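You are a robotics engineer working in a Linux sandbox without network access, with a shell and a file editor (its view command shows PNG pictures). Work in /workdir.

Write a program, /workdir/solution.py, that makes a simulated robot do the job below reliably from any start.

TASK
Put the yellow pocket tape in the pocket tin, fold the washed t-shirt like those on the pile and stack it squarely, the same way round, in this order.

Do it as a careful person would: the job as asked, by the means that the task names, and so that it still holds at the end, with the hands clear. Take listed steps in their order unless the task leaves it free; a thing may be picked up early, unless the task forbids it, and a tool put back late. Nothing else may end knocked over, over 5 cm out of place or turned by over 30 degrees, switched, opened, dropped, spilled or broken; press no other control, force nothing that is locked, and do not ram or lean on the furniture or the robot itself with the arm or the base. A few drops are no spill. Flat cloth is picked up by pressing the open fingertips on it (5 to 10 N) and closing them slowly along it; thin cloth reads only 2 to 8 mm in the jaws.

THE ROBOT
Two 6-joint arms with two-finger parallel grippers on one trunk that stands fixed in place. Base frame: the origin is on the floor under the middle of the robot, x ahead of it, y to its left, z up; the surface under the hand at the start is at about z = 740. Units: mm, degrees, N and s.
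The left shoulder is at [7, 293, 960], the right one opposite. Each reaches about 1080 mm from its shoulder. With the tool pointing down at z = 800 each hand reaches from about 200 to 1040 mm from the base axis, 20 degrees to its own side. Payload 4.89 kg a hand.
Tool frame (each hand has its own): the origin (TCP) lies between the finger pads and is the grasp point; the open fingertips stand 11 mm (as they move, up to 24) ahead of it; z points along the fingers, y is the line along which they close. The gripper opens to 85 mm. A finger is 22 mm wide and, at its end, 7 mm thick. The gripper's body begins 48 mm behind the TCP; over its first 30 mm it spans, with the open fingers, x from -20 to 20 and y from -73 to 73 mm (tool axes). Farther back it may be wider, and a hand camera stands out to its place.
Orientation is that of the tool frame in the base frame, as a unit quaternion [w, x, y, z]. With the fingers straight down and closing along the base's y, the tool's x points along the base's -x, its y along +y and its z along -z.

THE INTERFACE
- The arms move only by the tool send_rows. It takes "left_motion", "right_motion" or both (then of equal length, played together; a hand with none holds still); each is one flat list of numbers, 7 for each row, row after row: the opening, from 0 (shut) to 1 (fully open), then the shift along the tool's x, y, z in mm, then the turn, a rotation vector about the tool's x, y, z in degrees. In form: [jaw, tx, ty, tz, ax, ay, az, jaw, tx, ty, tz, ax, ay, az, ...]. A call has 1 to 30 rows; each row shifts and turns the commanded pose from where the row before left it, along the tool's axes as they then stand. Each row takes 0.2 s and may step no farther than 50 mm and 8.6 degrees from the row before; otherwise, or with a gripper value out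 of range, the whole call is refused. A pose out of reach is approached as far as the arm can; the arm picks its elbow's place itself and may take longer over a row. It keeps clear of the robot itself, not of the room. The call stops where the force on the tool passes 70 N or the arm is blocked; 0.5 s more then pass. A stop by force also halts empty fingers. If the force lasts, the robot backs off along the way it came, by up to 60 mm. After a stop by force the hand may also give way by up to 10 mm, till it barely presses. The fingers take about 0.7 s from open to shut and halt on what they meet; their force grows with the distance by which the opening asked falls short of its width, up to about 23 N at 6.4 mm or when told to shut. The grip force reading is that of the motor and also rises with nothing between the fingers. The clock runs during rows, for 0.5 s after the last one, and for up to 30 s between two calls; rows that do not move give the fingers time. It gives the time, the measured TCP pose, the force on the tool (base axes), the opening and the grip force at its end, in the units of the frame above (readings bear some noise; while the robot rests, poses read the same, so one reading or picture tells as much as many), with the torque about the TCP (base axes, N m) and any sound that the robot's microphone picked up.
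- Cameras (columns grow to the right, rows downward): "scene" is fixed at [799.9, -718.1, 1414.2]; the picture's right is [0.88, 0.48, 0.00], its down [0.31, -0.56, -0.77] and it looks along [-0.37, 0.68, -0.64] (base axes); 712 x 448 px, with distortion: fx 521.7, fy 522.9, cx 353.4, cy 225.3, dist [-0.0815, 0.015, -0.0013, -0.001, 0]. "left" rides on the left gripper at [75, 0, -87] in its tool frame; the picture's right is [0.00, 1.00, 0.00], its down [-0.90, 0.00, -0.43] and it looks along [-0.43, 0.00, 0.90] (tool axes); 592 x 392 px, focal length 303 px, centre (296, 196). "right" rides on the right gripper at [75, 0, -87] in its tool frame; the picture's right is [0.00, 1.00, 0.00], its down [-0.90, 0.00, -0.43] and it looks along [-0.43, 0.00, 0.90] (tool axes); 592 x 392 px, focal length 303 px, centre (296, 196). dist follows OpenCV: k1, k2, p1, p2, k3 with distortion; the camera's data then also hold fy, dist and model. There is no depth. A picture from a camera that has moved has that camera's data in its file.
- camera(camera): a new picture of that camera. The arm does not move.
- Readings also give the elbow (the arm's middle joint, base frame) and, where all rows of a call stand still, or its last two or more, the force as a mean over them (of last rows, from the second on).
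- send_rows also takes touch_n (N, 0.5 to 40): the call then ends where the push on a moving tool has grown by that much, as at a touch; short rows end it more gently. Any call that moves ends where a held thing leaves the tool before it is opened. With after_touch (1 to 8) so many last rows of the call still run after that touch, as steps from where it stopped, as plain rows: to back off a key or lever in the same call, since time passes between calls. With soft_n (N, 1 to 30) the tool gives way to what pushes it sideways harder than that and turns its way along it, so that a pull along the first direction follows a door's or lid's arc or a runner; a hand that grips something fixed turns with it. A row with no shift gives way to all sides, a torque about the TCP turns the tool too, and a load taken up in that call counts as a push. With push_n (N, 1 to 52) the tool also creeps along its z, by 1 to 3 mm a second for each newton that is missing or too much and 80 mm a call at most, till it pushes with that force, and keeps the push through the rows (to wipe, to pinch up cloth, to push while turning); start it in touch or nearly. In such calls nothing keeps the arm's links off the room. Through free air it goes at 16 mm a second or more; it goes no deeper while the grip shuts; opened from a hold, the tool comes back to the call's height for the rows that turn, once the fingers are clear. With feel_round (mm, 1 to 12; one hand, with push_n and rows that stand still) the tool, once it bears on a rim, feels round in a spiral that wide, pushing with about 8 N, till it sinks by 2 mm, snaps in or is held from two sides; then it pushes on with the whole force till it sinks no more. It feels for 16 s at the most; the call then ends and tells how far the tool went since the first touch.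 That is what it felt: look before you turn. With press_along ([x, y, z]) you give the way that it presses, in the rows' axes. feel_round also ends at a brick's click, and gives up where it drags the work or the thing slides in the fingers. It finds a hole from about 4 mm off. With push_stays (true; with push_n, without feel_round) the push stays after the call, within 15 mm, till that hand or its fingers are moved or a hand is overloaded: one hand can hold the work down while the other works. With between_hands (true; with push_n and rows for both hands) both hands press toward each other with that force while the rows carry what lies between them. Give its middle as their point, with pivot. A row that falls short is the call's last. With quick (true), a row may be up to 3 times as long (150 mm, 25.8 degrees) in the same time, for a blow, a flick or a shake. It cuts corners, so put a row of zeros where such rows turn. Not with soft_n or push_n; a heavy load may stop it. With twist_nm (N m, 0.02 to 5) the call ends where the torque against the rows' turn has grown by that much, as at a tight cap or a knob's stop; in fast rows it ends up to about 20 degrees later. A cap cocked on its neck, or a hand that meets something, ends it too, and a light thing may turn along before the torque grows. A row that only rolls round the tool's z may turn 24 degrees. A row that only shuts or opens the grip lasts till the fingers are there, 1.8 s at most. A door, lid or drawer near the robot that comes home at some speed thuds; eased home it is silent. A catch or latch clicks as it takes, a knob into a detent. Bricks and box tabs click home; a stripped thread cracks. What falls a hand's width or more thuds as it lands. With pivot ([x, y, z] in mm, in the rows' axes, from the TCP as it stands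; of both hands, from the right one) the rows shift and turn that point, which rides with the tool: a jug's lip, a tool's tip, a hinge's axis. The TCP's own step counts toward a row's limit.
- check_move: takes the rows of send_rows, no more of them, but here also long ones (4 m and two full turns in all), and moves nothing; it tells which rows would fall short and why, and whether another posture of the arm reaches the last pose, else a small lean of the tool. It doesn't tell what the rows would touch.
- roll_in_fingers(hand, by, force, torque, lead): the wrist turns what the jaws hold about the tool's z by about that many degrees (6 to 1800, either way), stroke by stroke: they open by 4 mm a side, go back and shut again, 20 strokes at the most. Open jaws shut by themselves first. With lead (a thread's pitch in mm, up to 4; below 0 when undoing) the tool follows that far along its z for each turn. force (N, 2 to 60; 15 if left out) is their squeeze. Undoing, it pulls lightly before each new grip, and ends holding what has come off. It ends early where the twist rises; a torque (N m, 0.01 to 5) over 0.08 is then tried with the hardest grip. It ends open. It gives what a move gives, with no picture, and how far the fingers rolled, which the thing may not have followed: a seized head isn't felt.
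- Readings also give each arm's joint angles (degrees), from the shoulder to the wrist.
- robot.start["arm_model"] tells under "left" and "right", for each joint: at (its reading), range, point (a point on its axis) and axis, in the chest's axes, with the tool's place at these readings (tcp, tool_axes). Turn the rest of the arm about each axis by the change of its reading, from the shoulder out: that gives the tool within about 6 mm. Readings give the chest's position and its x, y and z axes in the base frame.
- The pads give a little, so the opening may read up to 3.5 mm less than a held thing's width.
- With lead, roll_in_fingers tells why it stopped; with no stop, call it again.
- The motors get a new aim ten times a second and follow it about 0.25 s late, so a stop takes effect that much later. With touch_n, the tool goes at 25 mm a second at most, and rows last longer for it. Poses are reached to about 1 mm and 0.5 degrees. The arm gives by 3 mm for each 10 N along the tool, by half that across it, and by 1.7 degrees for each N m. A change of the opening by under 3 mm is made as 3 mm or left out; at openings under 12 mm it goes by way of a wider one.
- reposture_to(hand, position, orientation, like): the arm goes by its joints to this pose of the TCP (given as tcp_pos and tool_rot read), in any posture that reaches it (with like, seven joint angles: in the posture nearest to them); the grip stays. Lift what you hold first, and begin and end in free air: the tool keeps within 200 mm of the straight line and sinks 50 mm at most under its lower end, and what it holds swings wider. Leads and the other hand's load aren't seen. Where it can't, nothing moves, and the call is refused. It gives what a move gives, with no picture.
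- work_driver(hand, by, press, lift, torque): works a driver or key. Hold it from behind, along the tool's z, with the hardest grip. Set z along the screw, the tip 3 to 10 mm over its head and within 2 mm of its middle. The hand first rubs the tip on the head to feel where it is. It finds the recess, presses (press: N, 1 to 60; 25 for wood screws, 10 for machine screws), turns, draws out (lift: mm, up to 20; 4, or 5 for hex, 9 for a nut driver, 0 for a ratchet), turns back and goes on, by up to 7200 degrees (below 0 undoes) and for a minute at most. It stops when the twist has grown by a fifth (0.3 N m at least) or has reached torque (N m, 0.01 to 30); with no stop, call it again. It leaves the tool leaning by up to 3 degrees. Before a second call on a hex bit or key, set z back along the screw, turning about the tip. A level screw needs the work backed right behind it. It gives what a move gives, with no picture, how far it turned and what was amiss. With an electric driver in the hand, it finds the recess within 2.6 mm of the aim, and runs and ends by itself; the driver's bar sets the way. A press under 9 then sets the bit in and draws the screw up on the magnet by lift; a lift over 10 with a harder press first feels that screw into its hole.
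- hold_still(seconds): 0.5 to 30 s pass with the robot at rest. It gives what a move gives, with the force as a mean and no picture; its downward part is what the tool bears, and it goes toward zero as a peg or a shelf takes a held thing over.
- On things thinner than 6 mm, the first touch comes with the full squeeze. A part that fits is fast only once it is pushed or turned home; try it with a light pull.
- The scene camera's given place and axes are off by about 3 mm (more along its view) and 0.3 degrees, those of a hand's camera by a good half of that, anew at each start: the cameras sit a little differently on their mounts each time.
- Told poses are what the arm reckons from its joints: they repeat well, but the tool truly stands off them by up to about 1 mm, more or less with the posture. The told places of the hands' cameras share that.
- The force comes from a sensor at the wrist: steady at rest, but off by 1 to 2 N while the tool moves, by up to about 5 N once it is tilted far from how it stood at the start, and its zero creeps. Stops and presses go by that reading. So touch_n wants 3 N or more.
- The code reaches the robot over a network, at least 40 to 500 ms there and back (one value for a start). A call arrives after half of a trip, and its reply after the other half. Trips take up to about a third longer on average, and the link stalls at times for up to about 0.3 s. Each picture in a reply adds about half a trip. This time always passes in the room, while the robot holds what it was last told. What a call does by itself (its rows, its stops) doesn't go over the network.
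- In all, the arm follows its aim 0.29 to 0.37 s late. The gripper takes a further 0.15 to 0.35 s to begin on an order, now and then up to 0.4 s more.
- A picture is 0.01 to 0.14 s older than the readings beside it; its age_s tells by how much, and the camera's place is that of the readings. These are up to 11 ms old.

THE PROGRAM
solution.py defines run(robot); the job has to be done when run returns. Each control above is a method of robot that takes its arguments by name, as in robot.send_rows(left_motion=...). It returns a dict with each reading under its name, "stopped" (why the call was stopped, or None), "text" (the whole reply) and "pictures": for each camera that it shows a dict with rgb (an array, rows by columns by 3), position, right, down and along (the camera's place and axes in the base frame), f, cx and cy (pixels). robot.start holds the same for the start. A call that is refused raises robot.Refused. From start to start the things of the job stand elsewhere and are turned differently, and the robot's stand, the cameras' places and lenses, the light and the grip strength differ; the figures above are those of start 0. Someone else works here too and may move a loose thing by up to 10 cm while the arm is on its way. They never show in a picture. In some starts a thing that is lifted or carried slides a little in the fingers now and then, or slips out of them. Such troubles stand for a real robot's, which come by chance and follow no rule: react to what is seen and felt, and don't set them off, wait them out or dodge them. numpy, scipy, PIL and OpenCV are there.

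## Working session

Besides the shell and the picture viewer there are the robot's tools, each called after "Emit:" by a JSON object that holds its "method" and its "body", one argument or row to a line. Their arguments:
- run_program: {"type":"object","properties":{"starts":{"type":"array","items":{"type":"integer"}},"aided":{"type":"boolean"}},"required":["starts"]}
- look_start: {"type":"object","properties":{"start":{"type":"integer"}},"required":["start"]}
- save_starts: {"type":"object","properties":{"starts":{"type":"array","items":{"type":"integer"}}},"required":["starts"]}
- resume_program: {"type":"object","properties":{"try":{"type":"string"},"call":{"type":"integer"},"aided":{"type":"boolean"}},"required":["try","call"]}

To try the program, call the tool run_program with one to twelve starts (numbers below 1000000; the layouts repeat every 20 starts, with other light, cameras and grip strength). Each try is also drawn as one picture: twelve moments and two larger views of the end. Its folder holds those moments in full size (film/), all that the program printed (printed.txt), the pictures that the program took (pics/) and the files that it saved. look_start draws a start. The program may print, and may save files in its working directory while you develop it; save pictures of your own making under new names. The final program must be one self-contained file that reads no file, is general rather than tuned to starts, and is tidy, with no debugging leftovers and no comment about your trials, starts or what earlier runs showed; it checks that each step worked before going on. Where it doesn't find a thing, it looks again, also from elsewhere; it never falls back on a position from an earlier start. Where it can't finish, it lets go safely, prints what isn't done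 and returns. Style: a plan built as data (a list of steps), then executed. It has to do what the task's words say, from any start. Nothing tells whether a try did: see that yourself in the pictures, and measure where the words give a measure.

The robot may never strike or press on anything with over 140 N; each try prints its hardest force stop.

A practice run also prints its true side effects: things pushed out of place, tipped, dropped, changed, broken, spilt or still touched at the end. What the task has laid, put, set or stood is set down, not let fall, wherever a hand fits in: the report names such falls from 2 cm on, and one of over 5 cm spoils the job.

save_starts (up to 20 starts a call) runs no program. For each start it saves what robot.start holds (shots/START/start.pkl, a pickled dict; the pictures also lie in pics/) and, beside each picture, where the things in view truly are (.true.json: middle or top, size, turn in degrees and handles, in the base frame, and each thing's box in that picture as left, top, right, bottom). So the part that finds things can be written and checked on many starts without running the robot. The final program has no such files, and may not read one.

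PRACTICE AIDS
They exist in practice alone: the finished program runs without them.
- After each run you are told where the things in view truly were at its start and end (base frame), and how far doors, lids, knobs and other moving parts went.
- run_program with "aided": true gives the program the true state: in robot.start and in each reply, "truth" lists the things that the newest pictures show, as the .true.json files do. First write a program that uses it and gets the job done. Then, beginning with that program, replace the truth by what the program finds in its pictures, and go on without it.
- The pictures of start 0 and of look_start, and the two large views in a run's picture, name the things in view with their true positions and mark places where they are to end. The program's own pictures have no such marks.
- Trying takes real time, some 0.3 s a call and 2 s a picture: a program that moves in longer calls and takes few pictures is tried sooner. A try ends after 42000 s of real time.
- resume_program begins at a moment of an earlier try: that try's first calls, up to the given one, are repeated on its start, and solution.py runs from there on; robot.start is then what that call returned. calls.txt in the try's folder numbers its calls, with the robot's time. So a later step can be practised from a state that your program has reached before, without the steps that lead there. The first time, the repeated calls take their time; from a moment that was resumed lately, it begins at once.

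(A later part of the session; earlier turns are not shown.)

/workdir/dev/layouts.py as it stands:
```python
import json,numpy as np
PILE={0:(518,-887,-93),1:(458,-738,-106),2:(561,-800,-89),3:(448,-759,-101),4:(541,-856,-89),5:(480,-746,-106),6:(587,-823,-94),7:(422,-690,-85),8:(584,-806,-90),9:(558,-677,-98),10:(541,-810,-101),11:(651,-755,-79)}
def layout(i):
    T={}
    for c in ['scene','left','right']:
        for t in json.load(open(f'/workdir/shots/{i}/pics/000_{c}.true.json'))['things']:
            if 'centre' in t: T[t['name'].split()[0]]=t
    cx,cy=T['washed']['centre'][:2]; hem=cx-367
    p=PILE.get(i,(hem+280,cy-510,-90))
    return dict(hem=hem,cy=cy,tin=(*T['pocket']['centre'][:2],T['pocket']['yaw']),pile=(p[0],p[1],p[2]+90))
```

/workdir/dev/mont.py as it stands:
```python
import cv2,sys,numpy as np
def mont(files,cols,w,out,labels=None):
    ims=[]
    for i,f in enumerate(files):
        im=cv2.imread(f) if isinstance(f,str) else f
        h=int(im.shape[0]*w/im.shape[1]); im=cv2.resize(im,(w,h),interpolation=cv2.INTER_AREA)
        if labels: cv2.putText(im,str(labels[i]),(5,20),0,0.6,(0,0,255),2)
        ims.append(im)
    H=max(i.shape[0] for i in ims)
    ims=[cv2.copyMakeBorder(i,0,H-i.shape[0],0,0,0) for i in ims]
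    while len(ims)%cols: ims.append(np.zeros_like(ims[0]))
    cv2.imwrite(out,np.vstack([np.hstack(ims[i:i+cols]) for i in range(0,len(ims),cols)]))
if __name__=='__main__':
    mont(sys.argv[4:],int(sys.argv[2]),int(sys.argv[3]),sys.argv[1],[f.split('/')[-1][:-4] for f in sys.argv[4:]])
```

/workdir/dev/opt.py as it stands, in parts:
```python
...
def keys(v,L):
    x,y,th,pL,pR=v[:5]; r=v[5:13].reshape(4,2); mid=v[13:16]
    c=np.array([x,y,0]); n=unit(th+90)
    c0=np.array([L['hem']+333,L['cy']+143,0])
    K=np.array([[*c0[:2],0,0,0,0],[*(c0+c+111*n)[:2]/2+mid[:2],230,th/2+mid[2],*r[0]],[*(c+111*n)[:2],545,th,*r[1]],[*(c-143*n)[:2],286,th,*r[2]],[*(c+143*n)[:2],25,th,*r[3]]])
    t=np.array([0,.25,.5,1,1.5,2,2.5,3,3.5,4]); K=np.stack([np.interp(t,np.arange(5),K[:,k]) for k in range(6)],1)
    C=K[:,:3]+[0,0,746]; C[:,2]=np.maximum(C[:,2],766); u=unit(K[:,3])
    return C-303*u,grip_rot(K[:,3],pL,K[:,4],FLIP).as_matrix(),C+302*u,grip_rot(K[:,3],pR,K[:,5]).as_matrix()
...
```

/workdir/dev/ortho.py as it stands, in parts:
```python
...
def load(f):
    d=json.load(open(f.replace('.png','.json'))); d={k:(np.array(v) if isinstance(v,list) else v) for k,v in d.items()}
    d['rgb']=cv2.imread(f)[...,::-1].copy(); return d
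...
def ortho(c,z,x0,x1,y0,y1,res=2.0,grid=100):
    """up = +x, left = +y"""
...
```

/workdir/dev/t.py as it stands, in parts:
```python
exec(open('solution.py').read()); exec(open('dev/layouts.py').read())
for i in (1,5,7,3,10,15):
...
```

Emit:
{"method": "run_program", "body": {
  "starts": [12,13,14,15,16,17,18,19],
  "aided": true
}}

```text
start 12: the program ran to its end; ended at 55 s after 33 calls; force stops 0; side effects: none; picture: runs/008_start12/film.png
truly, at the start (base frame, mm): yellow pocket tape middle [350.0, 97.0, 753.0], turned -34.0 degrees; pocket tin top [540.0, 158.0, 743.0], turned -58.0 degrees; washed orange crew t-shirt middle [655.0, -290.0, 742.0], its own corners (two of the hem, then the upper outer ends) [[288.0, -41.0, 742.0], [288.0, -539.0, 742.0], [837.0, -652.0, 741.0], [837.0, 72.0, 741.0]], the middle of its top edge [968.0, -290.0, 742.0], 100% lying open; pocket tin middle [540.0, 158.0, 754.0], turned 32.0 degrees
truly, at the end (base frame, mm): yellow pocket tape middle [350.0, 97.0, 753.0], turned -34.0 degrees; pocket tin top [540.0, 158.0, 743.0], turned -58.0 degrees; washed orange crew t-shirt middle [655.0, -290.0, 742.0], its own corners (two of the hem, then the upper outer ends) [[288.0, -41.0, 742.0], [288.0, -539.0, 742.0], [837.0, -652.0, 741.0], [837.0, 72.0, 741.0]], the middle of its top edge [968.0, -290.0, 742.0], 100% lying open; folded orange crew t-shirt middle [485.0, -809.0, 789.0], turned -88.0 degrees; folded orange crew t-shirt middle [494.0, -801.0, 769.0], turned -87.0 degrees; folded orange crew t-shirt middle [499.0, -802.0, 749.0], turned -88.0 degrees
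PILE [([481.0, -806.0, 789.0], -87.0, [286.0, 372.0, 20.0]), ([490.0, -807.0, 769.0], -86.0, [286.0, 372.0, 20.0])]
lean 0 step 10
down t=9.5 (26) None | l [554.7, 140.1, 1200.2] F[-1.0, 1.0, 0.1] w85.3 g0.2 | r [471.3, -627.4, 755.5] F[0.0, 0.5, 0.4] w85.3 g0.0
met t=11.4 (33) None | l [554.7, 140.2, 1200.2] F[-0.9, 0.9, 0.5] w85.3 g0.0 | r [473.3, -656.8, 755.5] F[-0.2, 2.4, 0.7] w85.3 g0.5
pushed t=14.9 (62) None | l [554.7, 140.2, 1200.2] F[-0.8, 1.0, 0.3] w85.3 g0.2 | r [478.3, -762.1, 755.6] F[0.6, 2.1, 0.5] w85.3 g0.0
want [ 487. -916.    0.]
got [([490.0, -918.0, 789.0], -86.0, 0), ([499.0, -913.0, 769.0], -85.0, 0), ([504.0, -910.0, 749.0], -87.0, 0)]
down t=26.7 (99) None | l [554.7, 140.1, 1200.2] F[-0.6, 1.3, 0.2] w85.3 g0.1 | r [496.3, -1094.5, 756.1] F[0.5, -0.1, 0.6] w85.3 g0.1
met t=28.6 (107) None | l [554.7, 140.1, 1200.2] F[-0.9, 1.5, 0.1] w85.3 g0.1 | r [494.0, -1065.2, 755.5] F[-0.7, -2.1, 1.3] w85.3 g0.3
pushed t=33.3 (138) None | l [554.7, 140.1, 1200.2] F[-0.6, 1.5, 0.0] w85.3 g0.0 | r [487.7, -900.6, 755.0] F[0.1, -2.7, 0.6] w85.3 g0.1
want [ 478. -746.    0.]
got [([484.0, -745.0, 789.0], -87.0, 0), ([493.0, -741.0, 769.0], -86.0, 0), ([497.0, -743.0, 749.0], -87.0, 0)]
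down t=44.8 (169) None | l [554.8, 140.1, 1200.2] F[-0.7, 0.9, -0.1] w85.3 g0.1 | r [468.9, -567.4, 755.4] F[0.2, 0.5, 0.4] w85.3 g0.1
met t=46.7 (177) None | l [554.7, 140.2, 1200.2] F[-0.8, 0.6, -0.4] w85.3 g0.0 | r [469.6, -596.8, 755.4] F[0.3, 2.8, 1.0] w85.3 g0.2
pushed t=49.2 (197) None | l [554.7, 140.2, 1200.2] F[-0.4, 0.7, 0.0] w85.3 g0.0 | r [473.3, -653.0, 756.7] F[0.2, 2.7, 2.2] w85.3 g0.5
want [ 481. -806.    0.]
got [([485.0, -809.0, 789.0], -88.0, 0), ([494.0, -801.0, 769.0], -87.0, 0), ([499.0, -802.0, 749.0], -88.0, 0)]

start 13: the program ran to its end; ended at 54 s after 33 calls; force stops 0; side effects: none; picture: runs/008_start13/film.png
truly, at the start (base frame, mm): yellow pocket tape middle [366.0, 325.0, 753.0], turned 96.0 degrees; pocket tin top [565.0, 200.0, 743.0], turned -81.0 degrees; washed orange crew t-shirt middle [705.0, -140.0, 742.0], its own corners (two of the hem, then the upper outer ends) [[338.0, 109.0, 742.0], [338.0, -389.0, 742.0], [887.0, -502.0, 741.0], [887.0, 222.0, 741.0]], the middle of its top edge [1018.0, -140.0, 742.0], 100% lying open; pocket tin middle [565.0, 200.0, 754.0], turned 9.0 degrees
truly, at the end (base frame, mm): yellow pocket tape middle [366.0, 325.0, 753.0], turned 96.0 degrees; pocket tin top [565.0, 200.0, 743.0], turned -81.0 degrees; washed orange crew t-shirt middle [705.0, -140.0, 742.0], its own corners (two of the hem, then the upper outer ends) [[338.0, 109.0, 742.0], [338.0, -389.0, 742.0], [887.0, -502.0, 741.0], [887.0, 222.0, 741.0]], the middle of its top edge [1018.0, -140.0, 742.0], 100% lying open; folded orange crew t-shirt middle [512.0, -601.0, 789.0], turned -93.0 degrees; folded orange crew t-shirt middle [522.0, -609.0, 769.0], turned -92.0 degrees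; folded orange crew t-shirt middle [526.0, -610.0, 749.0], turned -94.0 degrees
PILE [([511.0, -608.0, 789.0], -93.0, [286.0, 372.0, 20.0]), ([522.0, -616.0, 769.0], -92.0, [286.0, 372.0, 20.0])]
lean 15 step 10
down t=10.6 (30) None | l [604.7, 291.2, 1200.3] F[-0.4, 1.1, 0.6] w85.3 g0.0 | r [519.9, -426.8, 757.9] F[0.3, 0.8, 0.6] w85.3 g0.0
met t=12.4 (37) None | l [604.7, 291.2, 1200.3] F[-0.6, 1.2, 0.4] w85.3 g0.2 | r [519.1, -455.9, 758.1] F[-0.3, 3.4, 0.2] w85.3 g1.3
pushed t=15.6 (61) None | l [604.7, 291.2, 1200.2] F[-0.5, 1.2, 0.6] w85.3 g0.0 | r [513.9, -561.7, 758.1] F[0.5, 3.2, -0.6] w85.3 g0.2
want [ 505. -718.    0.]
got [([508.0, -716.0, 789.0], -92.0, 0), ([519.0, -722.0, 769.0], -91.0, 0), ([524.0, -720.0, 749.0], -94.0, 0)]
down t=26.5 (92) None | l [604.4, 291.3, 1200.3] F[-0.8, 1.3, 0.1] w85.3 g0.1 | r [495.2, -899.0, 758.3] F[0.1, 0.1, 0.1] w85.3 g0.1
met t=28.2 (100) None | l [604.5, 291.0, 1200.3] F[-1.0, 1.3, -0.1] w85.3 g0.0 | r [497.6, -868.9, 758.0] F[-0.8, -2.6, -0.2] w85.3 g0.1
pushed t=32.6 (134) None | l [604.5, 291.1, 1200.3] F[-1.1, 1.6, -0.1] w85.3 g0.0 | r [506.7, -704.1, 758.2] F[-0.6, -2.6, -0.1] w85.3 g0.2
want [ 514. -548.    0.]
got [([518.0, -545.0, 789.0], -92.0, 0), ([529.0, -552.0, 769.0], -91.0, 0), ([533.0, -553.0, 749.0], -93.0, 0)]
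down t=43.7 (171) None | l [604.5, 291.1, 1200.2] F[-0.9, 1.3, 0.7] w85.3 g0.1 | r [523.3, -366.6, 758.1] F[0.3, 0.7, 1.0] w85.3 g0.0
met t=45.7 (209) None | l [604.5, 291.1, 1200.2] F[-0.7, 1.2, 0.9] w85.3 g0.1 | r [522.9, -397.0, 758.3] F[0.1, 2.7, -0.1] w85.3 g0.2
pushed t=47.9 (229) None | l [604.5, 291.2, 1200.2] F[-0.8, 1.4, 0.7] w85.3 g0.0 | r [519.1, -451.7, 758.2] F[0.3, 2.8, 0.2] w85.3 g0.1
want [ 511. -608.    0.]
got [([512.0, -601.0, 789.0], -93.0, 0), ([522.0, -609.0, 769.0], -92.0, 0), ([526.0, -610.0, 749.0], -94.0, 0)]

start 14: the program ran to its end; ended at 51 s after 33 calls; force stops 0; side effects: none; picture: runs/008_start14/film.png
truly, at the start (base frame, mm): yellow pocket tape middle [480.0, 58.0, 753.0], turned -176.0 degrees; pocket tin top [663.0, 204.0, 743.0], turned -120.0 degrees; washed orange crew t-shirt middle [705.0, -240.0, 742.0], its own corners (two of the hem, then the upper outer ends) [[338.0, 9.0, 742.0], [338.0, -489.0, 742.0], [888.0, -602.0, 741.0], [887.0, 122.0, 741.0]], the middle of its top edge [1019.0, -240.0, 742.0], 100% lying open; pocket tin middle [663.0, 204.0, 754.0], turned -30.0 degrees
truly, at the end (base frame, mm): yellow pocket tape middle [480.0, 58.0, 753.0], turned -176.0 degrees; pocket tin top [663.0, 204.0, 743.0], turned -120.0 degrees; washed orange crew t-shirt middle [705.0, -240.0, 742.0], its own corners (two of the hem, then the upper outer ends) [[338.0, 9.0, 742.0], [338.0, -489.0, 742.0], [888.0, -602.0, 741.0], [887.0, 122.0, 741.0]], the middle of its top edge [1019.0, -240.0, 742.0], 100% lying open; folded orange crew t-shirt middle [468.0, -787.0, 789.0], turned -82.0 degrees; folded orange crew t-shirt middle [477.0, -786.0, 769.0], turned -81.0 degrees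; folded orange crew t-shirt middle [488.0, -782.0, 749.0], turned -84.0 degrees
PILE [([516.0, -787.0, 789.0], -86.0, [286.0, 372.0, 20.0])]
lean 25 step 20
down t=8.8 (22) None | l [604.9, 189.6, 1199.3] F[-0.1, -1.0, -0.1] w85.2 g0.0 | r [503.4, -604.5, 758.3] F[1.7, 0.5, 0.0] w85.2 g0.0
met t=10.7 (28) None | l [604.8, 189.7, 1199.4] F[0.0, -0.9, -0.1] w85.2 g0.1 | r [505.8, -634.5, 759.7] F[0.7, 2.8, 0.3] w85.2 g0.8
pushed t=12.8 (46) None | l [604.8, 190.0, 1199.4] F[0.3, -1.1, -0.1] w85.2 g0.1 | r [513.6, -737.9, 763.2] F[1.7, 8.9, 10.4] w86.5 g2.4
want [ 524. -897.    0.]
got [([526.0, -886.0, 789.0], -85.0, 0), ([535.0, -884.0, 769.0], -84.0, 0)]
   !! right hand out of reach, approached as far as the arm can: row 10 (row 10: joint 3 at its end (1 is at the shoulder); short by 23.0 mm and 7.0 degrees)
down t=26.8 (84) None | l [604.9, 189.8, 1199.3] F[0.6, -0.5, -0.6] w85.2 g0.0 | r [536.6, -1078.2, 759.1] F[-0.5, 0.2, 1.0] w85.2 g0.1
met t=28.5 (91) None | l [604.9, 189.7, 1199.2] F[0.7, -1.0, -0.7] w85.2 g0.0 | r [534.6, -1048.9, 759.4] F[-0.4, -2.5, 0.4] w85.2 g0.1
pushed t=31.2 (113) None | l [604.8, 189.9, 1199.2] F[0.6, -1.1, -0.3] w85.2 g0.0 | r [522.4, -886.7, 762.4] F[0.3, -5.7, 7.2] w84.8 g0.0
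want [ 512. -727.    0.]
got [([482.0, -727.0, 789.0], -75.0, 0), ([490.0, -734.0, 769.0], -74.0, 0), ([499.0, -735.0, 749.0], -79.0, 0)]
down t=42.1 (143) None | l [604.9, 189.8, 1199.3] F[0.4, -0.8, -0.8] w85.2 g0.2 | r [498.9, -544.9, 759.0] F[0.8, -0.2, 0.0] w85.2 g0.1
met t=44.1 (150) None | l [604.9, 189.7, 1199.2] F[0.3, -0.8, -0.5] w85.2 g0.0 | r [501.2, -573.5, 758.7] F[1.4, 2.3, -0.7] w85.2 g0.6
pushed t=45.6 (161) None | l [604.9, 189.7, 1199.2] F[0.4, -0.8, -0.7] w85.2 g0.0 | r [504.0, -630.3, 759.3] F[1.4, 2.3, -0.5] w85.2 g0.6
want [ 516. -787.    0.]
got [([468.0, -787.0, 789.0], -82.0, 0), ([477.0, -786.0, 769.0], -81.0, 0), ([488.0, -782.0, 749.0], -84.0, 0)]

start 15: the program ran to its end; ended at 49 s after 33 calls; force stops 0; side effects: none; picture: runs/008_start15/film.png
truly, at the start (base frame, mm): yellow pocket tape middle [394.0, 154.0, 753.0], turned -70.0 degrees; pocket tin top [596.0, 351.0, 743.0], turned -94.0 degrees; washed orange crew t-shirt middle [655.0, -140.0, 742.0], its own corners (two of the hem, then the upper outer ends) [[288.0, 109.0, 742.0], [288.0, -389.0, 742.0], [837.0, -502.0, 741.0], [837.0, 222.0, 741.0]], the middle of its top edge [968.0, -140.0, 742.0], 100% lying open; pocket tin middle [596.0, 351.0, 754.0], turned -4.0 degrees
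truly, at the end (base frame, mm): yellow pocket tape middle [394.0, 154.0, 753.0], turned -70.0 degrees; pocket tin top [596.0, 351.0, 743.0], turned -94.0 degrees; washed orange crew t-shirt middle [655.0, -140.0, 742.0], its own corners (two of the hem, then the upper outer ends) [[288.0, 109.0, 742.0], [288.0, -389.0, 742.0], [837.0, -502.0, 741.0], [837.0, 222.0, 741.0]], the middle of its top edge [968.0, -140.0, 742.0], 100% lying open; folded orange crew t-shirt middle [493.0, -642.0, 789.0], turned -84.0 degrees; folded orange crew t-shirt middle [502.0, -640.0, 769.0], turned -83.0 degrees; folded orange crew t-shirt middle [506.0, -639.0, 749.0], turned -85.0 degrees
PILE [([494.0, -649.0, 789.0], -84.0, [286.0, 372.0, 20.0]), ([503.0, -647.0, 769.0], -82.0, [286.0, 372.0, 20.0])]
lean 15 step 25
down t=8.7 (23) None | l [554.6, 289.6, 1200.2] F[0.7, -0.2, 0.2] w85.3 g0.0 | r [475.7, -468.7, 758.3] F[0.0, 0.2, 0.4] w85.3 g0.1
met t=10.5 (29) None | l [554.5, 289.6, 1200.2] F[1.1, -0.2, 0.1] w85.3 g0.1 | r [477.9, -497.6, 756.9] F[-0.2, 2.2, -0.6] w85.3 g0.4
pushed t=12.6 (48) None | l [554.5, 289.7, 1200.2] F[1.0, -0.4, 0.3] w85.3 g0.1 | r [489.8, -603.4, 758.4] F[0.6, 2.6, 0.2] w85.3 g0.0
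want [ 505. -758.    0.]
got [([507.0, -756.0, 789.0], -83.0, 0), ([515.0, -755.0, 769.0], -82.0, 0), ([521.0, -749.0, 749.0], -85.0, 0)]
down t=23.7 (80) None | l [554.7, 289.7, 1200.1] F[0.6, 0.1, 0.1] w85.3 g0.0 | r [524.7, -938.9, 758.1] F[0.0, -0.3, 1.2] w85.3 g0.1
met t=25.7 (88) None | l [554.8, 289.7, 1200.1] F[0.8, -0.3, -0.2] w85.3 g0.1 | r [521.5, -910.1, 758.1] F[-0.1, -3.0, 0.7] w85.3 g0.0
pushed t=28.2 (110) None | l [554.8, 289.6, 1200.1] F[0.6, -0.3, 0.2] w85.3 g0.1 | r [504.9, -744.8, 758.5] F[-0.4, -2.8, 0.3] w85.3 g0.2
want [ 488. -589.    0.]
got [([489.0, -587.0, 789.0], -83.0, 0), ([498.0, -586.0, 769.0], -82.0, 0), ([502.0, -582.0, 749.0], -84.0, 0)]
down t=39.4 (142) None | l [554.8, 289.5, 1200.1] F[0.3, -0.2, -0.4] w85.3 g0.0 | r [468.9, -409.2, 758.2] F[0.1, 0.2, 0.4] w85.3 g0.2
met t=41.2 (148) None | l [554.9, 289.5, 1200.0] F[0.6, -0.3, -0.5] w85.3 g0.0 | r [471.8, -438.3, 758.0] F[0.2, 2.7, 0.1] w85.3 g0.0
pushed t=43.0 (162) None | l [554.9, 289.6, 1200.1] F[0.9, -0.1, -0.4] w85.3 g0.1 | r [478.1, -493.3, 758.1] F[-0.5, 3.3, 1.6] w85.3 g0.6
want [ 494. -649.    0.]
got [([493.0, -642.0, 789.0], -84.0, 0), ([502.0, -640.0, 769.0], -83.0, 0), ([506.0, -639.0, 749.0], -85.0, 0)]

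start 16: the program ran to its end; ended at 53 s after 33 calls; force stops 0; side effects: none; picture: runs/008_start16/film.png
truly, at the start (base frame, mm): yellow pocket tape middle [402.0, 119.0, 753.0], turned -151.0 degrees; pocket tin top [558.0, 258.0, 743.0], turned -96.0 degrees; washed orange crew t-shirt middle [705.0, -190.0, 742.0], its own corners (two of the hem, then the upper outer ends) [[338.0, 59.0, 742.0], [338.0, -439.0, 742.0], [887.0, -552.0, 741.0], [887.0, 172.0, 741.0]], the middle of its top edge [1018.0, -190.0, 742.0], 100% lying open; pocket tin middle [558.0, 258.0, 754.0], turned -6.0 degrees
truly, at the end (base frame, mm): yellow pocket tape middle [402.0, 119.0, 753.0], turned -151.0 degrees; pocket tin top [558.0, 258.0, 743.0], turned -96.0 degrees; washed orange crew t-shirt middle [705.0, -190.0, 742.0], its own corners (two of the hem, then the upper outer ends) [[338.0, 59.0, 742.0], [338.0, -439.0, 742.0], [887.0, -552.0, 741.0], [887.0, 172.0, 741.0]], the middle of its top edge [1018.0, -190.0, 742.0], 100% lying open; folded orange crew t-shirt middle [536.0, -700.0, 789.0], turned -97.0 degrees; folded orange crew t-shirt middle [548.0, -705.0, 769.0], turned -95.0 degrees; folded orange crew t-shirt middle [552.0, -706.0, 749.0], turned -97.0 degrees
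PILE [([533.0, -698.0, 789.0], -96.0, [286.0, 372.0, 20.0]), ([543.0, -709.0, 769.0], -95.0, [286.0, 372.0, 20.0])]
lean 0 step 10
down t=10.3 (25) None | l [604.9, 240.5, 1200.1] F[-1.0, 0.3, 0.4] w85.1 g0.0 | r [552.1, -520.2, 755.2] F[-0.3, 0.0, 0.9] w85.1 g0.1
met t=12.0 (33) None | l [604.9, 240.5, 1200.0] F[-1.1, 0.0, 0.3] w85.1 g0.1 | r [548.6, -549.8, 756.0] F[-0.1, 2.1, 0.3] w85.1 g0.4
pushed t=15.1 (57) None | l [604.9, 240.5, 1200.0] F[-1.1, 0.3, 0.3] w85.1 g0.0 | r [537.6, -654.1, 754.7] F[0.4, 3.1, 1.9] w85.1 g0.2
want [ 522. -807.    0.]
got [([522.0, -809.0, 789.0], -96.0, 0), ([532.0, -817.0, 769.0], -94.0, 0), ([538.0, -814.0, 749.0], -97.0, 0)]
down t=26.2 (90) None | l [604.9, 240.1, 1200.2] F[-0.6, 0.0, 0.1] w85.1 g0.1 | r [503.4, -985.7, 755.7] F[0.1, 0.0, 0.7] w85.1 g0.0
met t=28.1 (100) None | l [604.9, 240.0, 1200.2] F[-0.9, -0.1, 0.2] w85.1 g0.1 | r [505.4, -956.1, 756.0] F[-0.7, -1.9, 0.1] w85.1 g0.0
pushed t=32.3 (129) None | l [604.9, 240.0, 1200.1] F[-0.6, -0.3, 0.2] w85.1 g0.1 | r [522.7, -791.7, 754.2] F[-0.4, -1.6, 0.7] w85.1 g0.3
want [ 539. -638.    0.]
got [([543.0, -637.0, 789.0], -97.0, 0), ([553.0, -647.0, 769.0], -96.0, 0), ([557.0, -649.0, 749.0], -97.0, 0)]
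down t=43.0 (159) None | l [604.8, 240.1, 1200.2] F[-0.8, 0.5, 0.4] w85.1 g0.2 | r [558.9, -460.7, 755.9] F[0.1, -0.3, 0.7] w85.1 g0.1
met t=44.7 (168) None | l [604.9, 240.1, 1200.2] F[-0.8, 0.3, 0.4] w85.1 g0.1 | r [553.9, -490.1, 755.1] F[0.6, 2.1, 0.4] w85.1 g0.6
pushed t=47.0 (183) None | l [604.9, 240.2, 1200.1] F[-0.8, 0.3, 0.5] w85.1 g0.1 | r [548.9, -545.0, 755.2] F[0.9, 1.9, 0.8] w85.1 g0.4
want [ 533. -698.    0.]
got [([536.0, -700.0, 789.0], -97.0, 0), ([548.0, -705.0, 769.0], -95.0, 0), ([552.0, -706.0, 749.0], -97.0, 0)]

start 17: the program crashed; ended at 25 s after 16 calls; force stops 0; side effects: wj crew pile was pushed out of place; picture: runs/008_start17/film.png
truly, at the start (base frame, mm): yellow pocket tape middle [382.0, 9.0, 753.0], turned 95.0 degrees; pocket tin top [550.0, 147.0, 743.0], turned -81.0 degrees; washed orange crew t-shirt middle [705.0, -340.0, 742.0], its own corners (two of the hem, then the upper outer ends) [[338.0, -91.0, 742.0], [338.0, -589.0, 742.0], [888.0, -702.0, 741.0], [887.0, 22.0, 741.0]], the middle of its top edge [1019.0, -340.0, 742.0], 100% lying open; pocket tin middle [550.0, 147.0, 754.0], turned 9.0 degrees
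truly, at the end (base frame, mm): yellow pocket tape middle [382.0, 9.0, 753.0], turned 95.0 degrees; pocket tin top [550.0, 147.0, 743.0], turned -81.0 degrees; washed orange crew t-shirt middle [705.0, -340.0, 742.0], its own corners (two of the hem, then the upper outer ends) [[338.0, -91.0, 742.0], [338.0, -589.0, 742.0], [888.0, -702.0, 741.0], [887.0, 22.0, 741.0]], the middle of its top edge [1019.0, -340.0, 742.0], 100% lying open; folded orange crew t-shirt middle [626.0, -1029.0, 789.0], turned -102.0 degrees
PILE [([649.0, -924.0, 789.0], -103.0, [286.0, 372.0, 20.0])]
lean 15 step 10
down t=9.3 (24) None | l [605.4, 89.5, 1200.4] F[0.6, 0.5, 0.6] w85.2 g0.1 | r [689.6, -747.4, 758.1] F[0.4, 0.7, 0.1] w85.2 g0.1
met t=11.2 (30) None | l [605.4, 89.5, 1200.4] F[0.5, 0.7, 0.6] w85.2 g0.0 | r [683.5, -775.5, 757.8] F[0.5, 3.1, 0.1] w85.2 g1.1
pushed t=14.4 (55) None | l [605.4, 89.4, 1200.4] F[0.3, 0.6, 0.5] w85.2 g0.0 | r [659.6, -878.7, 758.4] F[1.1, 2.3, 0.2] w85.2 g0.1
want [  624. -1031.     0.]
   !! right hand out of reach, approached as far as the arm can: row 9 (row 9: joint 3 at its end (1 is at the shoulder); short by 14.0 mm and 6.0 degrees)
got [([626.0, -1029.0, 789.0], -102.0, 0)]
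   !! right hand out of reach, approached as far as the arm can: row 1 (row 1: joint 3 at its end (1 is at the shoulder); short by 21.0 mm and 5.0 degrees)
   !! right hand out of reach, approached as far as the arm can: row 14 (row 14: joint 3 at its end (1 is at the shoulder); short by 10.0 mm and 0.0 degrees)
Traceback (most recent call last):
  File "solution.py", line 241, in run
    c = shove(b, c, ph, side, dist, lean, step); print('want', np.round(c))
  File "solution.py", line 225, in shove
    b.go(right=[(np.r_[p[:2], 900], R, 1), (p + [0, 0, 20],)], step=45); b.go(right=(p,), step=10); b.say('down')
                                                                         ~~~~^^^^^^^^^^^^^^^^^^^^^
  File "solution.py", line 61, in go
    return s.play(paths, **kw)
           ~~~~~~^^^^^^^^^^^^^
  File "solution.py", line 37, in play
    rep = s.take(s.r.send_rows(**{h + '_motion': s.rows(h, v[i:i + 30]) for h, v in paths.items()}, **kw))
                 ~~~~~~~~~~~~~^^^^^^^^^^^^^^^^^^^^^^^^^^^^^^^^^^^^^^^^^^^^^^^^^^^^^^^^^^^^^^^^^^^^^^^^^^^
Refused: row 1 steps farther than a row can; nothing moved

start 18: the program ran to its end; ended at 52 s after 34 calls; force stops 3, the hardest at 88 N; side effects: none; picture: runs/008_start18/film.png
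truly, at the start (base frame, mm): yellow pocket tape middle [368.0, 263.0, 753.0], turned -159.0 degrees; pocket tin top [567.0, 154.0, 743.0], turned -72.0 degrees; washed orange crew t-shirt middle [705.0, -190.0, 742.0], its own corners (two of the hem, then the upper outer ends) [[338.0, 59.0, 742.0], [338.0, -439.0, 742.0], [888.0, -552.0, 741.0], [887.0, 172.0, 741.0]], the middle of its top edge [1019.0, -190.0, 742.0], 100% lying open; pocket tin middle [567.0, 154.0, 754.0], turned 18.0 degrees
truly, at the end (base frame, mm): yellow pocket tape middle [368.0, 263.0, 753.0], turned -159.0 degrees; pocket tin top [567.0, 154.0, 743.0], turned -72.0 degrees; washed orange crew t-shirt middle [705.0, -190.0, 742.0], its own corners (two of the hem, then the upper outer ends) [[338.0, 59.0, 742.0], [338.0, -439.0, 742.0], [888.0, -552.0, 741.0], [887.0, 172.0, 741.0]], the middle of its top edge [1019.0, -190.0, 742.0], 100% lying open; folded orange crew t-shirt middle [598.0, -775.0, 789.0], turned -84.0 degrees; folded orange crew t-shirt middle [606.0, -772.0, 769.0], turned -83.0 degrees; folded orange crew t-shirt middle [612.0, -768.0, 749.0], turned -86.0 degrees
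PILE [([610.0, -775.0, 789.0], -89.0, [286.0, 372.0, 20.0])]
lean 25 step 20
down t=9.3 (25) None | l [604.7, 240.9, 1200.4] F[-0.4, 0.7, 0.2] w85.2 g0.1 | r [606.8, -592.2, 759.0] F[-0.5, -1.6, 1.2] w85.2 g0.0
met t=11.2 (33) None | l [604.8, 240.8, 1200.4] F[-0.7, 0.6, 0.2] w85.2 g0.0 | r [607.5, -621.2, 759.0] F[-0.9, 1.1, 0.7] w85.2 g0.1
pushed t=13.2 (50) None | l [604.6, 241.2, 1200.4] F[-0.7, 0.4, 0.2] w85.2 g0.1 | r [610.5, -726.9, 763.8] F[-0.7, 5.9, 10.4] w86.0 g1.3
want [ 612. -885.    0.]
   !! right hand out of reach, approached as far as the arm can: row 12 (row 12: joint 3 at its end (1 is at the shoulder); short by 11.0 mm and 4.0 degrees)
got [([615.0, -876.0, 789.0], -88.0, 0), ([624.0, -878.0, 769.0], -87.0, 0), ([630.0, -875.0, 749.0], -89.0, 0)]
   !! right hand out of reach, approached as far as the arm can: row 1 (row 1: joint 3 at its end (1 is at the shoulder); short by 11.0 mm and 4.0 degrees)
down t=29.1 (108) stopped in row 8 (right hand): the force on the tool passed its limit at 83 N (the readings are from after the stop); the commanded pose is now the measured one | l [604.5, 240.0, 1200.4] F[-0.1, 0.3, 0.9] w85.2 g0.1 | r [614.7, -1042.5, 804.6] F[0.0, -0.7, 5.2] w85.7 g0.7
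met t=31.4 (126) stopped in row 8 (right hand): the force on the tool passed its limit at 77 N (the readings are from after the stop); the commanded pose is now the measured one | l [604.6, 240.8, 1200.2] F[-0.4, 0.5, 0.7] w85.2 g0.1 | r [616.3, -1036.4, 800.4] F[4.9, -1.4, 7.2] w86.0 g0.1
pushed t=34.0 (145) None | l [603.6, 241.8, 1200.7] F[-0.1, 0.5, -0.1] w85.2 g0.0 | r [615.2, -892.4, 781.0] F[0.4, -28.2, 56.7] w76.8 g0.1
want [ 609. -715.    0.]
got [([603.0, -754.0, 789.0], -82.0, 0), ([612.0, -753.0, 769.0], -81.0, 0), ([616.0, -744.0, 749.0], -83.0, 0)]
down t=42.9 (176) None | l [604.8, 240.7, 1200.4] F[0.0, 0.5, 0.0] w85.2 g0.0 | r [606.1, -532.1, 758.9] F[-0.5, -1.5, 1.4] w85.2 g0.0
met t=44.9 (180) None | l [604.8, 240.6, 1200.4] F[0.0, 0.5, 0.1] w85.2 g0.0 | r [605.9, -562.9, 758.8] F[0.3, -1.7, 0.9] w85.2 g0.1
pushed t=46.3 (185) None | l [604.9, 240.7, 1200.4] F[-0.1, 0.5, 0.0] w85.2 g0.1 | r [607.7, -616.9, 760.0] F[0.8, 0.6, 0.8] w85.2 g0.2
want [ 610. -775.    0.]
got [([598.0, -775.0, 789.0], -84.0, 0), ([606.0, -772.0, 769.0], -83.0, 0), ([612.0, -768.0, 749.0], -86.0, 0)]

start 19: the program crashed; ended at 23 s after 16 calls; force stops 0; side effects: wj crew pile was pushed out of place; picture: runs/008_start19/film.png
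truly, at the start (base frame, mm): yellow pocket tape middle [384.0, 220.0, 753.0], turned 7.0 degrees; pocket tin top [524.0, 89.0, 743.0], turned -63.0 degrees; washed orange crew t-shirt middle [655.0, -240.0, 742.0], its own corners (two of the hem, then the upper outer ends) [[288.0, 9.0, 742.0], [288.0, -489.0, 742.0], [837.0, -602.0, 741.0], [837.0, 122.0, 741.0]], the middle of its top edge [968.0, -240.0, 742.0], 100% lying open; pocket tin middle [524.0, 89.0, 754.0], turned 27.0 degrees
truly, at the end (base frame, mm): yellow pocket tape middle [384.0, 220.0, 753.0], turned 7.0 degrees; pocket tin top [524.0, 89.0, 743.0], turned -63.0 degrees; washed orange crew t-shirt middle [655.0, -240.0, 742.0], its own corners (two of the hem, then the upper outer ends) [[288.0, 9.0, 742.0], [288.0, -489.0, 742.0], [837.0, -602.0, 741.0], [837.0, 122.0, 741.0]], the middle of its top edge [968.0, -240.0, 742.0], 100% lying open; folded orange crew t-shirt middle [647.0, -927.0, 789.0], turned -68.0 degrees
PILE [([606.0, -827.0, 789.0], -69.0, [286.0, 372.0, 20.0])]
lean 15 step 25
down t=9.8 (26) None | l [554.5, 190.1, 1200.2] F[-0.3, 0.1, -1.6] w85.2 g0.0 | r [540.9, -657.4, 758.0] F[0.1, -0.3, 0.7] w85.2 g0.1
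met t=11.7 (32) None | l [554.6, 190.1, 1200.2] F[0.0, -0.1, -1.8] w85.2 g0.0 | r [551.7, -684.9, 758.1] F[-1.0, 0.8, 0.2] w85.2 g0.3
pushed t=13.7 (51) None | l [554.6, 190.0, 1200.2] F[-0.2, 0.1, -1.8] w85.2 g0.1 | r [590.1, -784.8, 757.8] F[-0.8, 1.5, 0.5] w85.2 g0.1
want [ 645. -930.    0.]
   !! right hand out of reach, approached as far as the arm can: row 9 (row 9: joint 3 at its end (1 is at the shoulder); short by 19.0 mm and 5.0 degrees)
got [([647.0, -927.0, 789.0], -68.0, 0)]
   !! right hand out of reach, approached as far as the arm can: row 1 (row 1: joint 3 at its end (1 is at the shoulder); short by 23.0 mm and 5.0 degrees)
   !! right hand out of reach, approached as far as the arm can: row 8 (row 8: joint 3 at its end (1 is at the shoulder); short by 10.0 mm and 0.0 degrees)
Traceback (most recent call last):
  File "solution.py", line 241, in run
    c = shove(b, c, ph, side, dist, lean, step); print('want', np.round(c))
  File "solution.py", line 225, in shove
    b.go(right=[(np.r_[p[:2], 900], R, 1), (p + [0, 0, 20],)], step=45); b.go(right=(p,), step=10); b.say('down')
                                                                         ~~~~^^^^^^^^^^^^^^^^^^^^^
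  File "solution.py", line 61, in go
    return s.play(paths, **kw)
           ~~~~~~^^^^^^^^^^^^^
  File "solution.py", line 37, in play
    rep = s.take(s.r.send_rows(**{h + '_motion': s.rows(h, v[i:i + 30]) for h, v in paths.items()}, **kw))
                 ~~~~~~~~~~~~~^^^^^^^^^^^^^^^^^^^^^^^^^^^^^^^^^^^^^^^^^^^^^^^^^^^^^^^^^^^^^^^^^^^^^^^^^^^
Refused: row 1 steps farther than a row can; nothing moved
```

```bash
cd /workdir/dev; python3 - <<'EOF'
s=open('layouts.py').read()
s=s.replace("11:(651,-755,-79)}","11:(651,-755,-79),12:(481,-806,-87),13:(511,-608,-93),14:(516,-787,-86),15:(494,-649,-84),16:(533,-698,-96),17:(649,-924,-103),18:(610,-775,-89),19:(606,-827,-69)}")
open('layouts.py','w').write(s)
EOF
cat > geo.py <<'EOF'
import numpy as np, sys
from layouts import layout
def unit(d):
    a=np.radians(d); return np.stack([np.cos(a),np.sin(a)],-1)
def reach(hand,p,z,lean):
    base=np.array([60,420 if hand=='l' else -420.]); el=np.radians(lean-67.5)
    h=z-960-262*np.sin(el); r=np.sqrt(816.5**2-h*h)+262*np.cos(el)
    return np.hypot(r,134)-np.linalg.norm(p-base,axis=-1)
def rect(c,ang,a,b):
    u,n=unit(ang),unit(ang+90)
    return np.stack([c+i*np.asarray(a)[...,None]/2*u+j*np.asarray(b)[...,None]/2*n for i,j in ((1,1),(-1,1),(-1,-1),(1,-1))],-2)
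def sep(P,Q):
    P,Q=np.broadcast_arrays(P,Q); best=np.full(P.shape[:-2],-1e9)
    for A,B in ((P,Q),(Q,P)):
        for k in range(4):
            d=A[...,(k+1)%4,:]-A[...,k,:]; n=np.stack([d[...,1],-d[...,0]],-1); n/=np.linalg.norm(n,axis=-1,keepdims=True)
            best=np.maximum(best,((B-A[...,k:k+1,:])*n[...,None,:]).sum(-1).min(-1))
    return best
def solve(L,over=30,lean=55,thmax=-20,verbose=True):
    hem,cy=L['hem'],L['cy']; p=np.array(L['pile'][:2],float); ph=L['pile'][2]; u,n=unit(ph),unit(ph+90)
    X,Y,T=[g.ravel() for g in np.meshgrid(hem+np.arange(100,640,15.),np.arange(-600,500,20.),np.arange(-115,thmax+1,5.))]
    C=np.stack([X,Y],-1); U,N=unit(T),unit(T+90); S=rect(C+8*U,T,700,290)
    m=np.min([sep(S,rect(np.array(L['tin'][:2]),L['tin'][2],130,100))-10,S[...,0].min(-1)-hem+35,hem+762-S[...,0].max(-1),
      reach('l',C-302*U+111*N,1291,lean),reach('r',C+302*U+111*N,1291,lean),reach('l',C-302*U+143*N,780,30),reach('r',C+302*U+143*N,780,30),
      reach('l',C-302*U-143*N,1037,45),reach('l',C+113*N,768,25),reach('r',C-113*N,768,25),(C-302*U-143*N)[:,0]-200],0)
    k=m>-30; C,T,S,m=C[k],T[k],S[k],m[k]; best=(-1e9,)
    for a in np.arange(0,400,20.):
        for b in np.arange(0,700,20.):
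            w=p-a*u+b*n; q=p-a*u
            mm=min(reach('l',w+180*u+113*n,1190,lean),reach('l',w-180*u+113*n,835,35),rect(w,ph,372,286)[:,0].min()-hem+35+over+50*0,rect(q,ph,372,286)[:,0].min()-hem+35+over+30)
            if mm<best[0] or mm<-60: continue
            s=np.minimum(np.minimum(m,sep(S,rect((w+q)/2+7*u,ph,390,296+b))-10),mm); i=s.argmax()
            if s[i]>best[0]: best=(s[i],a,b,w,C[i],T[i])
    return best
if __name__=='__main__':
  for over,lean,thmax in ((30,55,-20),(70,60,-10)):
    print(over,lean,thmax)
    for i in range(20):
        L=layout(i); r=solve(L,over,lean,thmax); print(i,L['hem'],L['cy'],'margin %.0f a %d b %d'%r[:3],np.round(r[3]),'strip',r[4],r[5])
EOF
time python3 geo.py
```

```text
30 55 -20
0 238.0 -340.0 margin 19 a 140 b 340 [ 396. -540.] strip [ 593. -200.] -20.0
1 238.0 -190.0 margin 47 a 0 b 460 [ 585. -296.] strip [803. 260.] -90.0
2 288.0 -240.0 margin 49 a 80 b 340 [ 475. -461.] strip [853. 120.] -90.0
3 238.0 -190.0 margin 77 a 0 b 440 [ 532. -327.] strip [773. 260.] -90.0
4 338.0 -290.0 margin 14 a 60 b 340 [ 475. -517.] strip [ 693. -180.] -30.0
5 238.0 -190.0 margin 52 a 40 b 440 [ 563. -312.] strip [803. 240.] -90.0
6 288.0 -240.0 margin 50 a 140 b 360 [ 472. -454.] strip [853. 100.] -90.0
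7 238.0 -190.0 margin 39 a 0 b 140 [ 410. -551.] strip [803. -40.] -90.0
8 338.0 -290.0 margin 49 a 60 b 380 [ 524. -426.] strip [858. 140.] -95.0
9 338.0 -140.0 margin 64 a 40 b 360 [ 568. -315.] strip [813. 260.] -95.0
10 288.0 -240.0 margin 53 a 80 b 460 [ 550. -343.] strip [823. 200.] -95.0
11 388.0 -190.0 margin 10 a 20 b 280 [ 578. -484.] strip [893.  80.] -95.0
12 288.0 -290.0 margin 48 a 0 b 320 [ 464. -486.] strip [823.  80.] -95.0
13 338.0 -140.0 margin 51 a 0 b 200 [ 521. -408.] strip [843. 140.] -95.0
14 338.0 -240.0 margin 17 a 0 b 280 [ 496. -508.] strip [ 693. -140.] -35.0
15 288.0 -140.0 margin 38 a 0 b 140 [ 479. -510.] strip [838.  60.] -95.0
16 338.0 -190.0 margin 61 a 20 b 340 [ 549. -358.] strip [843. 200.] -95.0
17 338.0 -340.0 margin 35 a 160 b 640 [ 637. -264.] strip [828. 280.] -95.0
18 338.0 -190.0 margin 49 a 80 b 340 [ 524. -436.] strip [858. 140.] -95.0
19 288.0 -240.0 margin 51 a 0 b 300 [ 498. -547.] strip [823.  20.] -85.0
70 60 -10
0 238.0 -340.0 margin 28 a 140 b 340 [ 396. -540.] strip [ 593. -200.] -10.0
1 238.0 -190.0 margin 47 a 0 b 440 [ 579. -315.] strip [803. 240.] -90.0
2 288.0 -240.0 margin 52 a 0 b 380 [ 554. -420.] strip [853. 160.] -90.0
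3 238.0 -190.0 margin 81 a 0 b 420 [ 528. -347.] strip [773. 240.] -90.0
4 338.0 -290.0 margin 22 a 80 b 320 [ 455. -537.] strip [ 693. -180.] -35.0
5 238.0 -190.0 margin 52 a 20 b 460 [ 588. -298.] strip [803. 260.] -90.0
6 288.0 -240.0 margin 52 a 80 b 420 [ 536. -398.] strip [853. 160.] -90.0
7 238.0 -190.0 margin 64 a 0 b 160 [ 408. -531.] strip [788.  80.] -90.0
8 338.0 -290.0 margin 59 a 100 b 340 [ 484. -466.] strip [858. 120.] -90.0
9 338.0 -140.0 margin 78 a 60 b 340 [ 546. -332.] strip [828. 240.] -95.0
10 288.0 -240.0 margin 61 a 100 b 420 [ 523. -379.] strip [838. 180.] -90.0
11 388.0 -190.0 margin 16 a 80 b 240 [ 527. -535.] strip [ 728. -140.] -45.0
12 288.0 -290.0 margin 61 a 0 b 320 [ 464. -486.] strip [838. 120.] -90.0
13 338.0 -140.0 margin 64 a 0 b 200 [ 521. -408.] strip [858. 160.] -95.0
14 338.0 -240.0 margin 29 a 40 b 260 [ 458. -530.] strip [ 693. -160.] -40.0
15 288.0 -140.0 margin 45 a 40 b 120 [ 442. -534.] strip [ 763. -100.] -75.0
16 338.0 -190.0 margin 70 a 60 b 300 [ 505. -393.] strip [843. 180.] -95.0
17 338.0 -340.0 margin 49 a 180 b 600 [ 609. -299.] strip [843. 260.] -95.0
18 338.0 -190.0 margin 58 a 120 b 320 [ 484. -457.] strip [858. 120.] -90.0
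19 288.0 -240.0 margin 67 a 0 b 320 [ 491. -528.] strip [838. 100.] -90.0
real	0m29.689s
user	0m29.583s
sys	0m0.148s
```

```bash
cd /workdir/dev; grep -h -B1 -A0 "^strip" ../runs/007_start*/printed.txt | cut -c1-260; grep -h "^sides" ../runs/007_start*/printed.txt; python3 - <<'EOF'
from ortho import *
import glob
from mont import mont
ims=[]
for k in (1,3,5,7,15):
    fs=sorted(glob.glob(f'../runs/007_start{k}/pics/*_right.png'))
    f=fs[2]; c=load(f); x,y=c['position'][:2]
    im,px=ortho(c,748,x-360,x+360,y-420,y+420,1.5); ims.append(im); print(k,f)
mont(ims,3,560,'a.png',[1,3,5,7,15])
EOF
```

```text
   cloth {'centre': [593.0, -249.0, 747.0], 'top_z': 769.0, 'own_corners': [[420.0, 78.0, 742.0], [346.0, 12.0, 742.0], [769.0, -332.0, 741.0], [639.0, -444.0, 745.0]], 'lies_open': 0.51, 'neck': [763.0, -507.0, 742.0]}
strip t=62.9 (983) None | l [450.0, 250.3, 999.3] F[0.2, -1.3, 0.5] w33.5 g0.1 | r [590.5, -237.2, 1170.2] F[0.4, 0.1, 0.0] w85.0 g0.1
--
   cloth {'centre': [616.0, -128.0, 748.0], 'top_z': 768.0, 'own_corners': [[628.0, 241.0, 742.0], [538.0, 227.0, 742.0], [734.0, -285.0, 741.0], [579.0, -317.0, 746.0]], 'lies_open': 0.49, 'neck': [635.0, -436.0, 742.0]}
strip t=65.7 (1233) None | l [450.6, 249.8, 1000.6] F[0.0, -0.4, -0.6] w33.6 g0.1 | r [630.6, -94.8, 1169.2] F[-0.5, -1.2, 0.5] w85.3 g0.0
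--
   cloth {'centre': [602.0, -301.0, 747.0], 'top_z': 765.0, 'own_corners': [[394.0, 2.0, 742.0], [318.0, -65.0, 742.0], [775.0, -368.0, 741.0], [679.0, -486.0, 745.0]], 'lies_open': 0.53, 'neck': [796.0, -540.0, 742.0]}
strip t=66.5 (1245) None | l [450.7, 249.2, 999.6] F[0.4, -0.5, 0.8] w34.4 g0.1 | r [606.4, -287.5, 1169.5] F[-0.3, -0.5, -0.6] w85.2 g0.0
--
   cloth {'centre': [549.0, -239.0, 747.0], 'top_z': 765.0, 'own_corners': [[652.0, 115.0, 742.0], [564.0, 128.0, 741.0], [616.0, -419.0, 741.0], [448.0, -414.0, 745.0]], 'lies_open': 0.52, 'neck': [499.0, -545.0, 742.0]}
strip t=67.0 (1110) None | l [450.6, 251.0, 1001.4] F[0.1, -1.0, 0.0] w33.6 g0.1 | r [579.2, -201.9, 1170.4] F[-0.7, -1.5, 1.5] w84.7 g0.0
--
   cloth {'centre': [603.0, -209.0, 747.0], 'top_z': 765.0, 'own_corners': [[409.0, 105.0, 742.0], [335.0, 45.0, 742.0], [783.0, -278.0, 741.0], [664.0, -402.0, 745.0]], 'lies_open': 0.51, 'neck': [791.0, -456.0, 742.0]}
strip t=61.2 (1015) None | l [451.0, 249.2, 1000.9] F[0.3, 0.5, 0.2] w33.9 g0.0 | r [597.9, -199.6, 1171.0] F[-0.9, -0.1, 0.0] w85.1 g0.0
sides 9.502857238864948 [ 550. -237.  -55.   -0.    1.   -0.   -8.   -0.   20.   -0.   -0.    6.
sides 9.449450796669423 [ 567. -200.  -80.   -0.    7.   -0.   -2.   -0.    1.   -0.   -0.    9.
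sides 70.95292523787863 [592. -95. -84.   0.  18.  -0.  -4.   0.   2.  -0.   0.  12.   8.   2.
sides 24.039327242255748 [ 567. -287.  -48.   -1.    3.    4.   -1.   -0.   29.    8.   -0.  -15.
sides 6.030252809230618 [ 539. -202.  -98.    0.   -0.   -0.   -8.   11.    4.   -0.   -0.    5.
sides 11.595050479061841 [ 558. -199.  -51.   -0.    1.   -0.   -0.   -0.   24.   -0.   -0.   -0.
1 ../runs/007_start1/pics/029_right.png
3 ../runs/007_start3/pics/029_right.png
5 ../runs/007_start5/pics/029_right.png
7 ../runs/007_start7/pics/030_right.png
15 ../runs/007_start15/pics/029_right.png
```

View /workdir/dev/a.png

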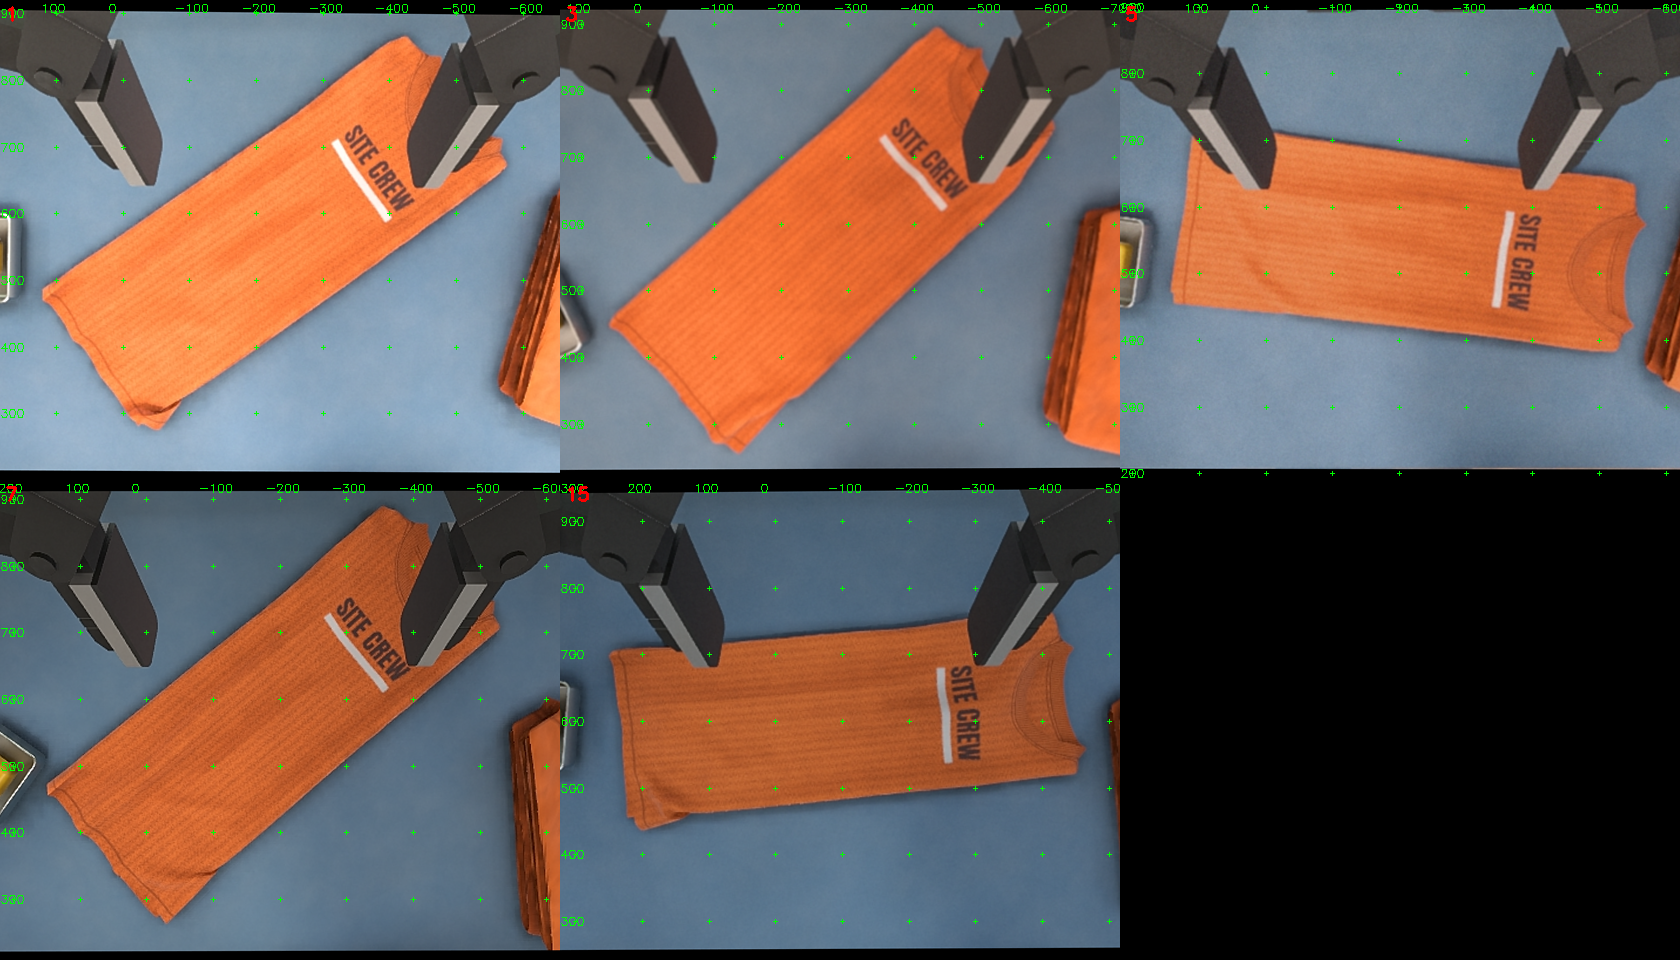

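```bash
cd /workdir/dev; cat > views.py <<'EOF'
import pickle,numpy as np
def views(k):
    d=pickle.load(open(f'/workdir/runs/{"006" if k<12 else "008"}_start{k}/views.pkl','rb'))
    for h in ('left','right'):
        d[h]={a:(np.array(v) if isinstance(v,list) else v) for a,v in d[h].items()}
    return d
EOF
python3 - <<'EOF'
from views import *
from mont import mont
import cv2
ims=[];lab=[]
for k in (0,1,2,4,6,8,9,11,17,19):
    d=views(k)
    for h in ('right','left'): ims.append(d[h]['rgb'][...,::-1].copy()); lab.append(f'{k}{h[0]}')
print(d['left'].keys())
mont(ims,4,480,'a.png',lab)
EOF
```

```text
dict_keys(['position', 'right', 'down', 'along', 'f', 'cx', 'cy', 'age_s', 'rgb'])
```

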